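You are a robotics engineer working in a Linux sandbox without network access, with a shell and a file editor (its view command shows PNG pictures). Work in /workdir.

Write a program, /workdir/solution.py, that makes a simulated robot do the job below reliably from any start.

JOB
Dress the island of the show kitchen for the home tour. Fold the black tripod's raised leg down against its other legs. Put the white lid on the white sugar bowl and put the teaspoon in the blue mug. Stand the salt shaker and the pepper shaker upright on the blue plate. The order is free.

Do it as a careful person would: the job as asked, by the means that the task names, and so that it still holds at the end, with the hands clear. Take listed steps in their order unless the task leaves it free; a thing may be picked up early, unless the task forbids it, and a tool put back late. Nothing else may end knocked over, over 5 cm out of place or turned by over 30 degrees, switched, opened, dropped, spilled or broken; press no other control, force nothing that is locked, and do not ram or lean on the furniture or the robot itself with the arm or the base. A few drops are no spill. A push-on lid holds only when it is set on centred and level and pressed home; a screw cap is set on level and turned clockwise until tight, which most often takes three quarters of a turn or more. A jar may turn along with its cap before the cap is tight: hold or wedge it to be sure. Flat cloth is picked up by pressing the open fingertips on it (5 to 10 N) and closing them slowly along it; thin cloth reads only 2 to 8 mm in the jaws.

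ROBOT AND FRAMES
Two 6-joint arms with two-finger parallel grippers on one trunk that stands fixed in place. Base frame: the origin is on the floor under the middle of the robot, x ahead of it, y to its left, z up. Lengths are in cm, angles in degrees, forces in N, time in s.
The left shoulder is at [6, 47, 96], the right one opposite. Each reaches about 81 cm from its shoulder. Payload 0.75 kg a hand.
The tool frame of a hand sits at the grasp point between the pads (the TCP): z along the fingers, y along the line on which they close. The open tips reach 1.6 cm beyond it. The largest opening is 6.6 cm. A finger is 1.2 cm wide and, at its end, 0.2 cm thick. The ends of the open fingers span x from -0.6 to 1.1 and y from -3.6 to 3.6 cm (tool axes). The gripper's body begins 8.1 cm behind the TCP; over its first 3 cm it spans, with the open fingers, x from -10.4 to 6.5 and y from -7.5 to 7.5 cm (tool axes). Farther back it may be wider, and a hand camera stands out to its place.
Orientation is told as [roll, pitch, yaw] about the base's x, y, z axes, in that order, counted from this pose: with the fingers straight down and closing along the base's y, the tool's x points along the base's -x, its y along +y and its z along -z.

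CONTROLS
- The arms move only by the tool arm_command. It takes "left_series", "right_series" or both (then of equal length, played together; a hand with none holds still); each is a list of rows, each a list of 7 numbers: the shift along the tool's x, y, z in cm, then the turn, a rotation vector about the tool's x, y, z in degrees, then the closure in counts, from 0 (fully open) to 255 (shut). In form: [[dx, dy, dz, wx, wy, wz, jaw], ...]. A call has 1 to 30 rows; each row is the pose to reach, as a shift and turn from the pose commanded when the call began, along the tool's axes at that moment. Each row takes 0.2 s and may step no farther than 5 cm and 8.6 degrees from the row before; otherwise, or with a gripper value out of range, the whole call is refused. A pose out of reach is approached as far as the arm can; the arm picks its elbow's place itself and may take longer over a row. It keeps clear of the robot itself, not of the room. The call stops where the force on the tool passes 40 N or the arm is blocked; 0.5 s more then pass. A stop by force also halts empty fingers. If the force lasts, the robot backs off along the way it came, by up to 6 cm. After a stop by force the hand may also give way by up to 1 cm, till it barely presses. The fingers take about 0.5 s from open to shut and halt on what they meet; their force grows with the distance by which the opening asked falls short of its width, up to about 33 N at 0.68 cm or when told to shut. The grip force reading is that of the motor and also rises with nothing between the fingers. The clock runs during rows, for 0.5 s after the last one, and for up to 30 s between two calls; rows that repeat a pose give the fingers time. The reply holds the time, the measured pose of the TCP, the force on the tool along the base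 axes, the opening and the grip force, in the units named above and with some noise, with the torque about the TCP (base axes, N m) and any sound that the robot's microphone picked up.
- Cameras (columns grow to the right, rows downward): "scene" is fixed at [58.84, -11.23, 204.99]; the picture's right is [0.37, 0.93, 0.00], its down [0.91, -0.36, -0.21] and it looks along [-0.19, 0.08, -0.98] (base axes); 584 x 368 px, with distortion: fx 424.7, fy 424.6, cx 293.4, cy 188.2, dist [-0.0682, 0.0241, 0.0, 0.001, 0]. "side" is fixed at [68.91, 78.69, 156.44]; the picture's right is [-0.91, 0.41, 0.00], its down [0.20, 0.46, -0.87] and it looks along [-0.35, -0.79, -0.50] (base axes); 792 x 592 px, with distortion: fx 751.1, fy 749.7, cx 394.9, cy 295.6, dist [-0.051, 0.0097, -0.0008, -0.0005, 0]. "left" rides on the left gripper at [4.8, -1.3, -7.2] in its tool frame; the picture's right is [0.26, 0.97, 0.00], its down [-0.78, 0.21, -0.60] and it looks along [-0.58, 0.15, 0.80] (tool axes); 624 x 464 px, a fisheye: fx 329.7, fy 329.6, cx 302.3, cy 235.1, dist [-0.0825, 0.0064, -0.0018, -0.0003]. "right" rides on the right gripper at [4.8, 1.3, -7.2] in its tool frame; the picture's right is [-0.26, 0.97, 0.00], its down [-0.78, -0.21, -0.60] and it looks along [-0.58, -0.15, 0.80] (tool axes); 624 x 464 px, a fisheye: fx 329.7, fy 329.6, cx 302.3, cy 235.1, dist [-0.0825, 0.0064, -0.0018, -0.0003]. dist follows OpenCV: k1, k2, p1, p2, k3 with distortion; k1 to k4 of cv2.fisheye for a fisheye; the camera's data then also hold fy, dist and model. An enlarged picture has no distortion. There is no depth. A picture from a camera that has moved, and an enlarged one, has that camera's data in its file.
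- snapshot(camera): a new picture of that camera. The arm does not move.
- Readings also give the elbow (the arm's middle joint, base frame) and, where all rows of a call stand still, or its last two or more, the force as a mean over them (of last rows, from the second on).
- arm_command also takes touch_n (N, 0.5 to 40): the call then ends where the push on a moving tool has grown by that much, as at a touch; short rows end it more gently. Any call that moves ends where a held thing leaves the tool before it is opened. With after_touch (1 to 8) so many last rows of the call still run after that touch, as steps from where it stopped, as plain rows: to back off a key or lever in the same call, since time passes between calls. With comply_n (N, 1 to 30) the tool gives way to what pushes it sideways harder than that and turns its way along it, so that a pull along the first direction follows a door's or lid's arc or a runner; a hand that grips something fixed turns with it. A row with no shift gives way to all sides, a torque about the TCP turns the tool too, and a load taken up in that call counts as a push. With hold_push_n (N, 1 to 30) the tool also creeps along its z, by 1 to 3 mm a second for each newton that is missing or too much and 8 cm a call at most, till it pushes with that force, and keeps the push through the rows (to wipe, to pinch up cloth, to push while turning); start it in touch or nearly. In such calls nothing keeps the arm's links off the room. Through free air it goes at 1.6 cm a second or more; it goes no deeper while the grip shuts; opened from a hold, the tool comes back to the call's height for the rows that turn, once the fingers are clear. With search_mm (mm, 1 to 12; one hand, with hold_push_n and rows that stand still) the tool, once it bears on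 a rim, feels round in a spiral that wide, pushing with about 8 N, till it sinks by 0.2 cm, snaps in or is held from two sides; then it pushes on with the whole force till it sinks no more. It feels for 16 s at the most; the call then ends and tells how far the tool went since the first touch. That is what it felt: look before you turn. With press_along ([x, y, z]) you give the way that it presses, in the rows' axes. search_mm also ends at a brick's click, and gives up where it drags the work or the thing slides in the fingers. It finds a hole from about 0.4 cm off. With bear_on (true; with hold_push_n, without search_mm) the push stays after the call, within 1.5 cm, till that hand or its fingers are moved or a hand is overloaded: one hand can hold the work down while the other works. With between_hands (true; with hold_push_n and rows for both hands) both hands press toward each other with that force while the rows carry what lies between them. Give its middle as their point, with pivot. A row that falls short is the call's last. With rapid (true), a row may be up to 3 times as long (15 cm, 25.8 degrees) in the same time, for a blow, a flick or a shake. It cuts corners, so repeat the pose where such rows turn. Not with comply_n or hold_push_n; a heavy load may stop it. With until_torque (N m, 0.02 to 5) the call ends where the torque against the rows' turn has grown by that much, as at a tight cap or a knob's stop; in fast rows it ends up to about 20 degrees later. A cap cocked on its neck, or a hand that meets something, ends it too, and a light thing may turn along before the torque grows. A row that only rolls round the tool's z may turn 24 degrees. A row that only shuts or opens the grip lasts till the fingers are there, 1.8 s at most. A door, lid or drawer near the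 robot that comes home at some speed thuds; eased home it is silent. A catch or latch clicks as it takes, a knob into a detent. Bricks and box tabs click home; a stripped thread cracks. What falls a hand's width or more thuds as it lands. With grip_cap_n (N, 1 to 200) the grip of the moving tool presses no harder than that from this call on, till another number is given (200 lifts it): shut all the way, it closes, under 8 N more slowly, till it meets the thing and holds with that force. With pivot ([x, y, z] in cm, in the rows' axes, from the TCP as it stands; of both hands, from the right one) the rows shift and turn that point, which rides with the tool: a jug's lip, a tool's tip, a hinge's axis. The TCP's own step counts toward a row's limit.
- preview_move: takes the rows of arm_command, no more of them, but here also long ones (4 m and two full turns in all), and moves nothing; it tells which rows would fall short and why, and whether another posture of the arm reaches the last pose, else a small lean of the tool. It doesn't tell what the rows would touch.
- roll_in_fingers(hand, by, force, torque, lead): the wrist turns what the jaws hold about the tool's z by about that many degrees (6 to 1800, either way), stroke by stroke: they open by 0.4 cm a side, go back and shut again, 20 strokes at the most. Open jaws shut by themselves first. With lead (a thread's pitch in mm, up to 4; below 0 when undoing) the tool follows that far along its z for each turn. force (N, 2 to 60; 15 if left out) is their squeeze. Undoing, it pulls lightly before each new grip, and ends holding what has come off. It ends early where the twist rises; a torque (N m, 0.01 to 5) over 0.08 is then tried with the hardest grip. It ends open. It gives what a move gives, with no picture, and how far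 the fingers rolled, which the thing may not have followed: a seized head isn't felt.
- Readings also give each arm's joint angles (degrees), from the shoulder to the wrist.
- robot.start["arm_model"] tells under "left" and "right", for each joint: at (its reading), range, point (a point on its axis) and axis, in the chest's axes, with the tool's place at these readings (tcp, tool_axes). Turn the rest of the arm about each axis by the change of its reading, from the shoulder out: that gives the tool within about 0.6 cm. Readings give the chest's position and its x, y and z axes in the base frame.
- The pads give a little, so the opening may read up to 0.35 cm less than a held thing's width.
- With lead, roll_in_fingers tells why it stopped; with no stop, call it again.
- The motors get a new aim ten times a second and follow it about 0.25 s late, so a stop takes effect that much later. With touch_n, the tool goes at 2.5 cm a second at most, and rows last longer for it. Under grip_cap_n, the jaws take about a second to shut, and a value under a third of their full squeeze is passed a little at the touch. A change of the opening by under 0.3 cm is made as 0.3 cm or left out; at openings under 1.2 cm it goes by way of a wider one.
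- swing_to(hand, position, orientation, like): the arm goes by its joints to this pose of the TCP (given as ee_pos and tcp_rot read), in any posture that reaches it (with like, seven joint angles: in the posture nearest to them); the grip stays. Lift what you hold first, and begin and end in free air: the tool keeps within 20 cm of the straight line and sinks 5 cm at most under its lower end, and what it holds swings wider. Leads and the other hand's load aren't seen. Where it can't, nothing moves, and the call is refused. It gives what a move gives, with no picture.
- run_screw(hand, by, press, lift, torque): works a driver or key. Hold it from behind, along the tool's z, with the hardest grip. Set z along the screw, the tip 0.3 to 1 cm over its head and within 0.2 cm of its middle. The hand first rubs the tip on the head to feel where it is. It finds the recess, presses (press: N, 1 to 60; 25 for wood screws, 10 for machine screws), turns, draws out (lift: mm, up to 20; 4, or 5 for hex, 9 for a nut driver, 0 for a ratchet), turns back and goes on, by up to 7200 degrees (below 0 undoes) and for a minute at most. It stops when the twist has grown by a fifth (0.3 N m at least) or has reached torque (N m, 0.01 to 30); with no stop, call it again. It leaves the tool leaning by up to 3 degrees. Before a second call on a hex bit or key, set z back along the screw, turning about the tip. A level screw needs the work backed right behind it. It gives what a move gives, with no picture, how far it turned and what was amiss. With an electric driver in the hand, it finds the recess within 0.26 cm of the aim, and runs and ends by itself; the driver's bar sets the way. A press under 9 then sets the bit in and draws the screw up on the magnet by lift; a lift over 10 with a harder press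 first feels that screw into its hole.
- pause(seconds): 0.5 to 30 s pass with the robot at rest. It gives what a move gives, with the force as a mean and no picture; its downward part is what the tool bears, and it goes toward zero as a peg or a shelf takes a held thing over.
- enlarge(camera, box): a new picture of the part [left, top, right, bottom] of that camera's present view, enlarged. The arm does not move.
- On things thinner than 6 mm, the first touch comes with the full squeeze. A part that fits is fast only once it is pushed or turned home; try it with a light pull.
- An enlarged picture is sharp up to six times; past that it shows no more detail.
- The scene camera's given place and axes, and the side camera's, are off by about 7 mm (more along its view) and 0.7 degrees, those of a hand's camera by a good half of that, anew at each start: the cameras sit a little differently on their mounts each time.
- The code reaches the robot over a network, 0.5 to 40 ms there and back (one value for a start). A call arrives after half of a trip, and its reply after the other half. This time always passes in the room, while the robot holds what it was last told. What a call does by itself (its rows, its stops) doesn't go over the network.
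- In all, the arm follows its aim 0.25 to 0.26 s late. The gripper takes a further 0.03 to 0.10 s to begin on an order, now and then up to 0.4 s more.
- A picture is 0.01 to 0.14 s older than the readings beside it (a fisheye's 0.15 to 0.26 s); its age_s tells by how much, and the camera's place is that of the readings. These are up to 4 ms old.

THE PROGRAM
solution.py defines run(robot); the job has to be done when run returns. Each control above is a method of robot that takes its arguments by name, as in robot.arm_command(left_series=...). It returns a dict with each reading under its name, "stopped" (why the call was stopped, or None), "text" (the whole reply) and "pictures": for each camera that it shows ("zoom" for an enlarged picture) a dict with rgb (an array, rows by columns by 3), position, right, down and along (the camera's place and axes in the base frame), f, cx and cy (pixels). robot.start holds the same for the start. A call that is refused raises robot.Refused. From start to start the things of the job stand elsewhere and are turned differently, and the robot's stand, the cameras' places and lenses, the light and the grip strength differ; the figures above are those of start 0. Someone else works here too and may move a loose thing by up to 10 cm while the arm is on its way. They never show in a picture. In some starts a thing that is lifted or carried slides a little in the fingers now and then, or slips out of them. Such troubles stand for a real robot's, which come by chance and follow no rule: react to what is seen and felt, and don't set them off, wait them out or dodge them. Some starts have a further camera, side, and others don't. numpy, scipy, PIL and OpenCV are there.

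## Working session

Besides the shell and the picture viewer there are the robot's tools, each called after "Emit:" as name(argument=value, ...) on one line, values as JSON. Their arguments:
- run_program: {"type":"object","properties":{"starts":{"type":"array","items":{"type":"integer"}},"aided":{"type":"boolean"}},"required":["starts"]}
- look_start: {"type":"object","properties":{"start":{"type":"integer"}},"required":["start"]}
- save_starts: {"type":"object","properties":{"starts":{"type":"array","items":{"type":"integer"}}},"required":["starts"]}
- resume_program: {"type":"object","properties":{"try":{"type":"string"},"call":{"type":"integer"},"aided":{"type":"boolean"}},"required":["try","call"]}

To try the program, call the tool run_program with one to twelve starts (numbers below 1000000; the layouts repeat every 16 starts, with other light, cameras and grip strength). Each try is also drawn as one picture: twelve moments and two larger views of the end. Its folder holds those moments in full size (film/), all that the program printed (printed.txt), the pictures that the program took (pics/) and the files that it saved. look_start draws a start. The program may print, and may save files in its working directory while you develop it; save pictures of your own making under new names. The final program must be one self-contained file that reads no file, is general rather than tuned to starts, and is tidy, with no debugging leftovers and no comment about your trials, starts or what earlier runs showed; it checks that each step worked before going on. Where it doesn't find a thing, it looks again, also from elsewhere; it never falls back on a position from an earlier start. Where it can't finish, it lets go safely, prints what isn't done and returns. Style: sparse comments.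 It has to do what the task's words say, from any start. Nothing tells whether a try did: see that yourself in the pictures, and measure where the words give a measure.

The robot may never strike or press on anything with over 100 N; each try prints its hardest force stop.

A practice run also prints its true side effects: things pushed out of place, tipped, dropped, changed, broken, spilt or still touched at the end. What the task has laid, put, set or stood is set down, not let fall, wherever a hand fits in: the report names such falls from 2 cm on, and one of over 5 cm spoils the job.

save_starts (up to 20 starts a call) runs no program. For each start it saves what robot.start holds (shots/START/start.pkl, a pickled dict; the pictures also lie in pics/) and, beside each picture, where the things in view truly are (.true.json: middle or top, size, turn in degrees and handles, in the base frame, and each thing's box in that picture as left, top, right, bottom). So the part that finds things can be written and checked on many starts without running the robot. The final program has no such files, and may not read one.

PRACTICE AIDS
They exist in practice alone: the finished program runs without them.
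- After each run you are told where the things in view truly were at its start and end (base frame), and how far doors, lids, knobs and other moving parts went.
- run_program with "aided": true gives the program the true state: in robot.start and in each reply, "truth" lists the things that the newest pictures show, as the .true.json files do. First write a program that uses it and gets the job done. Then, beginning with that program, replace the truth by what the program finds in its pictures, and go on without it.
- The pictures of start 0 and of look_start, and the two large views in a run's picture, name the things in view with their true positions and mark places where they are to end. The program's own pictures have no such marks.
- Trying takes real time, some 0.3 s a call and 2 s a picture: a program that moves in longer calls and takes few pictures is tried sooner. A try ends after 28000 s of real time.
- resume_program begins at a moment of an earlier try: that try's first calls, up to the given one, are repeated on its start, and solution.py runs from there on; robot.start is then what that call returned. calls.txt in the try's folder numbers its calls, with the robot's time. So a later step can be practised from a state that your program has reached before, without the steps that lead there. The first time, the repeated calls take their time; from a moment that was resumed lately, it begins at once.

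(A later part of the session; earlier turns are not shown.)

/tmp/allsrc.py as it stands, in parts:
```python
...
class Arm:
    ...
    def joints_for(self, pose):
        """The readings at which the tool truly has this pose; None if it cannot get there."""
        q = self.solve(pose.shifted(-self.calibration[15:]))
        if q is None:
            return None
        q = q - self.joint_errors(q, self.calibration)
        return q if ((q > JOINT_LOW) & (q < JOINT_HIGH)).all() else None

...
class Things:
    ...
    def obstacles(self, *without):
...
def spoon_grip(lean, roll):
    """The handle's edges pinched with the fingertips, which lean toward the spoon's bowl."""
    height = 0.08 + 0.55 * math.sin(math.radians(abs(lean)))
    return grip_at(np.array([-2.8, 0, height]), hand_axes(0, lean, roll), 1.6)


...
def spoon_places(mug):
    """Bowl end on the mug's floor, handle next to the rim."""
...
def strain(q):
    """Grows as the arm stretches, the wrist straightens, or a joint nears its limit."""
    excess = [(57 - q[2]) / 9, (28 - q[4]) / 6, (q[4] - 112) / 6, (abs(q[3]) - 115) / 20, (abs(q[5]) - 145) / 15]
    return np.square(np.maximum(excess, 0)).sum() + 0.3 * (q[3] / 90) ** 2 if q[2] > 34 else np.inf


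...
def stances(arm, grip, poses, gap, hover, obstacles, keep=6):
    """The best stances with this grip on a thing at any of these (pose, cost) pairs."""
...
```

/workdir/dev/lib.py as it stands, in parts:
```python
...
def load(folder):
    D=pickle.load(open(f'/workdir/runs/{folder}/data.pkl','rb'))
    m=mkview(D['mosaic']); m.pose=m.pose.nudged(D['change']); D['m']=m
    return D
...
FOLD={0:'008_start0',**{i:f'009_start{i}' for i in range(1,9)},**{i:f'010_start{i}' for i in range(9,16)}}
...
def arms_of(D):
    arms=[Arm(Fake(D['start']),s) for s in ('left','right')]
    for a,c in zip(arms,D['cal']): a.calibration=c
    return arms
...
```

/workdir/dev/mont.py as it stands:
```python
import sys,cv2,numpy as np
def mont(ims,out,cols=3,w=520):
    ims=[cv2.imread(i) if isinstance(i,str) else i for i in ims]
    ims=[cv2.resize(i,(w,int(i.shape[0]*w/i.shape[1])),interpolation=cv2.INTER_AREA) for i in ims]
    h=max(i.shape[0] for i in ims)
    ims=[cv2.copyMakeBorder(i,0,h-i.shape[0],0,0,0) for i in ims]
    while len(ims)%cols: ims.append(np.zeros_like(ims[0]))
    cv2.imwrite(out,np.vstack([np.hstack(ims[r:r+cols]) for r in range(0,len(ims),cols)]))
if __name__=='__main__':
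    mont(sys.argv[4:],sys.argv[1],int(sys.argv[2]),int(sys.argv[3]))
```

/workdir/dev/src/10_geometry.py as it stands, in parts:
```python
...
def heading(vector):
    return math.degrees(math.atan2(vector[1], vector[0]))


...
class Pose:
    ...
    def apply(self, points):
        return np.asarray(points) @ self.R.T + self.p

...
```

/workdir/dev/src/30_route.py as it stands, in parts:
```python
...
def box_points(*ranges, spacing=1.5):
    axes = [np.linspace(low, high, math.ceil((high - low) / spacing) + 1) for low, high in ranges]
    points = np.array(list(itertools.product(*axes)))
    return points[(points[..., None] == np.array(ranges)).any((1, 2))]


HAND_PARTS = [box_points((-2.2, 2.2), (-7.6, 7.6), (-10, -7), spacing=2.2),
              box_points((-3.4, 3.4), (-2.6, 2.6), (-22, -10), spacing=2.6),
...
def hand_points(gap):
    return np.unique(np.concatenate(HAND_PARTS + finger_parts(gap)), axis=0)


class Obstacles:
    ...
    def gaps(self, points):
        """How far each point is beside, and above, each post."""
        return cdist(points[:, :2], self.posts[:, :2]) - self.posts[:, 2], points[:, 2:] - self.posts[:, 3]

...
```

```bash
cd /workdir && python - <<'E'
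p='/workdir/dev/src/30_route.py'; s=open(p).read()
s=s.replace("box_points((-2.2, 2.2), (-7.6, 7.6), (-10, -7), spacing=2.2)","box_points((-2.2, 2.2), (-7.5, 7.5), (-10.5, -8.1), spacing=2.2)")
open(p,'w').write(s)
E
cat > /tmp/a.py <<'E'
import sys,time; sys.path.insert(0,'/workdir/dev')
from lib import *
for i in (7,8,10):
    D=load(FOLD[i]); th=pickle.load(open(f'/workdir/dev/th{i}.pkl','rb')); arms=arms_of(D); th.lid=None; th.opening=0
    ob=th.obstacles(th.spoon); hand=hand_points(3.2)
    print(i,th.spoon.p,heading(th.spoon.R[:,0]),'mug',th.mug.p,heading(th.mug.R[:,0]),'tripod',th.tripod.p)
    for a in arms:
      for lean in (-24,-12,0,12,24,35,46):
        for roll in (0,180):
            t=th.spoon@spoon_grip(lean,roll); q=a.joints_for(t)
            if q is None: continue
            P=t.apply(hand); b,ab=ob.gaps(P); d=np.hypot(np.maximum(b,0),np.maximum(ab,0))+np.minimum(np.maximum(b,ab),0); k,j=np.unravel_index(d.argmin(),d.shape)
            ends=stances(a,spoon_grip(lean,roll),spoon_places(th.mug),2.4,10.2,ob,keep=1)
            print('  ',a.side,lean,roll,'strain %.1f clear %.2f'%(strain(q),d.min()),hand[k],ob.posts[j],[round(float(e.cost),1) for e in ends])
E
python /tmp/a.py
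```

```text
7 [37.61 -6.45 91.5 ] -116.856102336443 mug [ 50.79 -26.1   91.5 ] -120.00000000000004 tripod [44.78  4.55 91.5 ]
   left 24 0 strain 4.1 clear 0.23 [ 2.7 -4.2 -5. ] [37.06  3.39  1.3  96.63] []
   left 24 180 strain 3.2 clear 0.02 [-2.62  4.2  -5.  ] [37.06  3.39  1.3  96.63] []
   left 35 0 strain 0.6 clear -0.95 [ 6.4  2.3 -7. ] [46.42  4.72  2.29 96.39] []
   left 35 180 strain 0.4 clear -0.55 [-2.62  4.2  -5.  ] [38.65  3.58  1.3  96.57] []
   left 46 0 strain 0.1 clear -1.52 [ 6.4  2.3 -8.8] [46.42  4.72  2.29 96.39] []
   left 46 180 strain 0.1 clear -1.13 [-2.53  2.1  -6.  ] [40.25  3.77  1.3  96.51] []
   right -24 0 strain 1.9 clear 3.83 [ 1.48 -2.88 -1.  ] [35.69  2.22  1.17 93.78] []
   right -24 180 strain 0.0 clear 3.60 [-1.25  2.88 -1.  ] [35.69  2.22  1.17 93.78] []
   right -12 180 strain 0.0 clear 2.93 [-2.35  4.1  -4.  ] [35.46  3.2   1.3  96.69] []
   right 0 180 strain 0.5 clear 1.84 [-2.35  4.1  -4.  ] [35.46  3.2   1.3  96.69] []
8 [ 38.49 -35.9   91.5 ] -111.23141529791215 mug [ 51.16 -33.49  91.5 ] -120.00000000000004 tripod [44.9  -4.75 91.5 ]
   right -24 0 strain 0.0 clear 2.14 [ 2.2  7.5 -8.1] [ 47.89 -39.16   0.96  99.9 ] []
   right -24 180 strain 0.0 clear 1.98 [ 0.  -7.5 -8.1] [ 47.89 -39.16   0.96  99.9 ] []
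   right -12 0 strain 0.0 clear 1.65 [ 2.2  7.5 -8.1] [ 51.16 -33.49   3.88 101.  ] []
   right -12 180 strain 0.0 clear 1.31 [-2.2 -7.5 -8.1] [ 51.16 -33.49   3.88 101.  ] []
   right 0 0 strain 0.0 clear 0.33 [ 2.2  7.5 -8.1] [ 51.16 -33.49   3.88 101.  ] []
   right 0 180 strain 0.0 clear 0.28 [-2.2 -7.5 -8.1] [ 51.16 -33.49   3.88 101.  ] []
   right 12 0 strain 0.0 clear -0.21 [ 2.2  7.5 -8.1] [ 51.16 -33.49   3.88 101.  ] []
   right 12 180 strain 0.0 clear -0.34 [-2.2 -7.5 -8.1] [ 51.16 -33.49   3.88 101.  ] []
   right 24 0 strain 0.0 clear -0.21 [ 0.   7.5 -8.1] [ 51.16 -33.49   3.88 101.  ] [4.5]
   right 24 180 strain 0.0 clear -0.44 [ 0.  -7.5 -8.1] [ 51.16 -33.49   3.88 101.  ] [4.0]
   right 35 0 strain 0.0 clear -0.21 [ 0.   7.5 -8.1] [ 51.16 -33.49   3.88 101.  ] [3.7]
   right 35 180 strain 0.0 clear -0.07 [ 2.2 -7.5 -8.1] [ 51.16 -33.49   3.88 101.  ] [3.8]
   right 46 0 strain 0.0 clear -0.24 [-2.2  7.5 -8.1] [ 51.16 -33.49   3.88 101.  ] [3.6]
   right 46 180 strain 0.0 clear -0.08 [ 2.2 -7.5 -8.1] [ 51.16 -33.49   3.88 101.  ] [3.6]
10 [ 42.24 -29.51  91.5 ] 126.46771818984917 mug [ 53.36 -30.48  91.5 ] -91.99999999999999 tripod [45.  -4.6 91.5]
   right -24 0 strain 0.0 clear 2.52 [ 2.6 -4.1 -4. ] [ 53.36 -30.48   3.88  99.12] []
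   right -24 180 strain 0.0 clear 2.28 [-2.35  4.1  -4.  ] [ 53.36 -30.48   3.88  99.12] []
   right -12 0 strain 0.0 clear 1.11 [ 2.2 -7.5 -8.1] [ 53.36 -30.48   3.88 101.  ] []
   right -12 180 strain 0.0 clear 0.80 [-2.2  7.5 -8.1] [ 53.36 -30.48   3.88 101.  ] []
   right 0 0 strain 0.0 clear 0.28 [ 2.2 -7.5 -8.1] [ 53.36 -30.48   3.88 101.  ] []
   right 0 180 strain 0.0 clear 0.28 [-2.2   5.36 -8.1 ] [ 53.36 -30.48   3.88 101.  ] []
   right 12 0 strain 0.0 clear -0.21 [ 2.2 -7.5 -8.1] [ 53.36 -30.48   3.88 101.  ] []
   right 12 180 strain 0.0 clear -0.34 [-2.2   5.36 -8.1 ] [ 53.36 -30.48   3.88 101.  ] []
   right 24 0 strain 0.0 clear -1.11 [ 2.2 -7.5 -8.1] [ 53.36 -30.48   3.88 101.  ] [4.5]
   right 24 180 strain 0.0 clear -1.35 [-2.2  7.5 -8.1] [ 53.36 -30.48   3.88 101.  ] [4.0]
   right 35 0 strain 0.0 clear -1.21 [ 2.2 -7.5 -8.1] [ 53.36 -30.48   3.88 101.  ] [3.8]
   right 35 180 strain 0.0 clear -1.33 [ 0.   7.5 -8.1] [ 53.36 -30.48   3.88 101.  ] [3.8]
   right 46 0 strain 0.1 clear -1.54 [ 0.  -7.5 -8.1] [ 53.36 -30.48   3.88 101.  ] [3.6]
   right 46 180 strain 0.1 clear -1.15 [ 0.   7.5 -8.1] [ 53.36 -30.48   3.88 101.  ] [3.6]
```

```bash
cd /workdir && ls runs/011_start4/film | head -20; python - <<'E'
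import cv2
im=cv2.imread('/workdir/start0/pics/000_side.png')
a=cv2.resize(im[0:200,270:470],None,fx=4,fy=4,interpolation=cv2.INTER_CUBIC); b=cv2.resize(im[220:490,540:792],(746,800),interpolation=cv2.INTER_CUBIC)
import numpy as np
cv2.imwrite('/workdir/dev/m.png',(255*(np.hstack([a,b])/255.)**.55).astype(np.uint8))
E
```

```text
00_0s.png
01_19s.png
02_39s.png
03_53s.png
04_79s.png
05_97s.png
06_119s.png
07_150s.png
08_184s.png
09_210s.png
10_248s.png
11_279s.png
```

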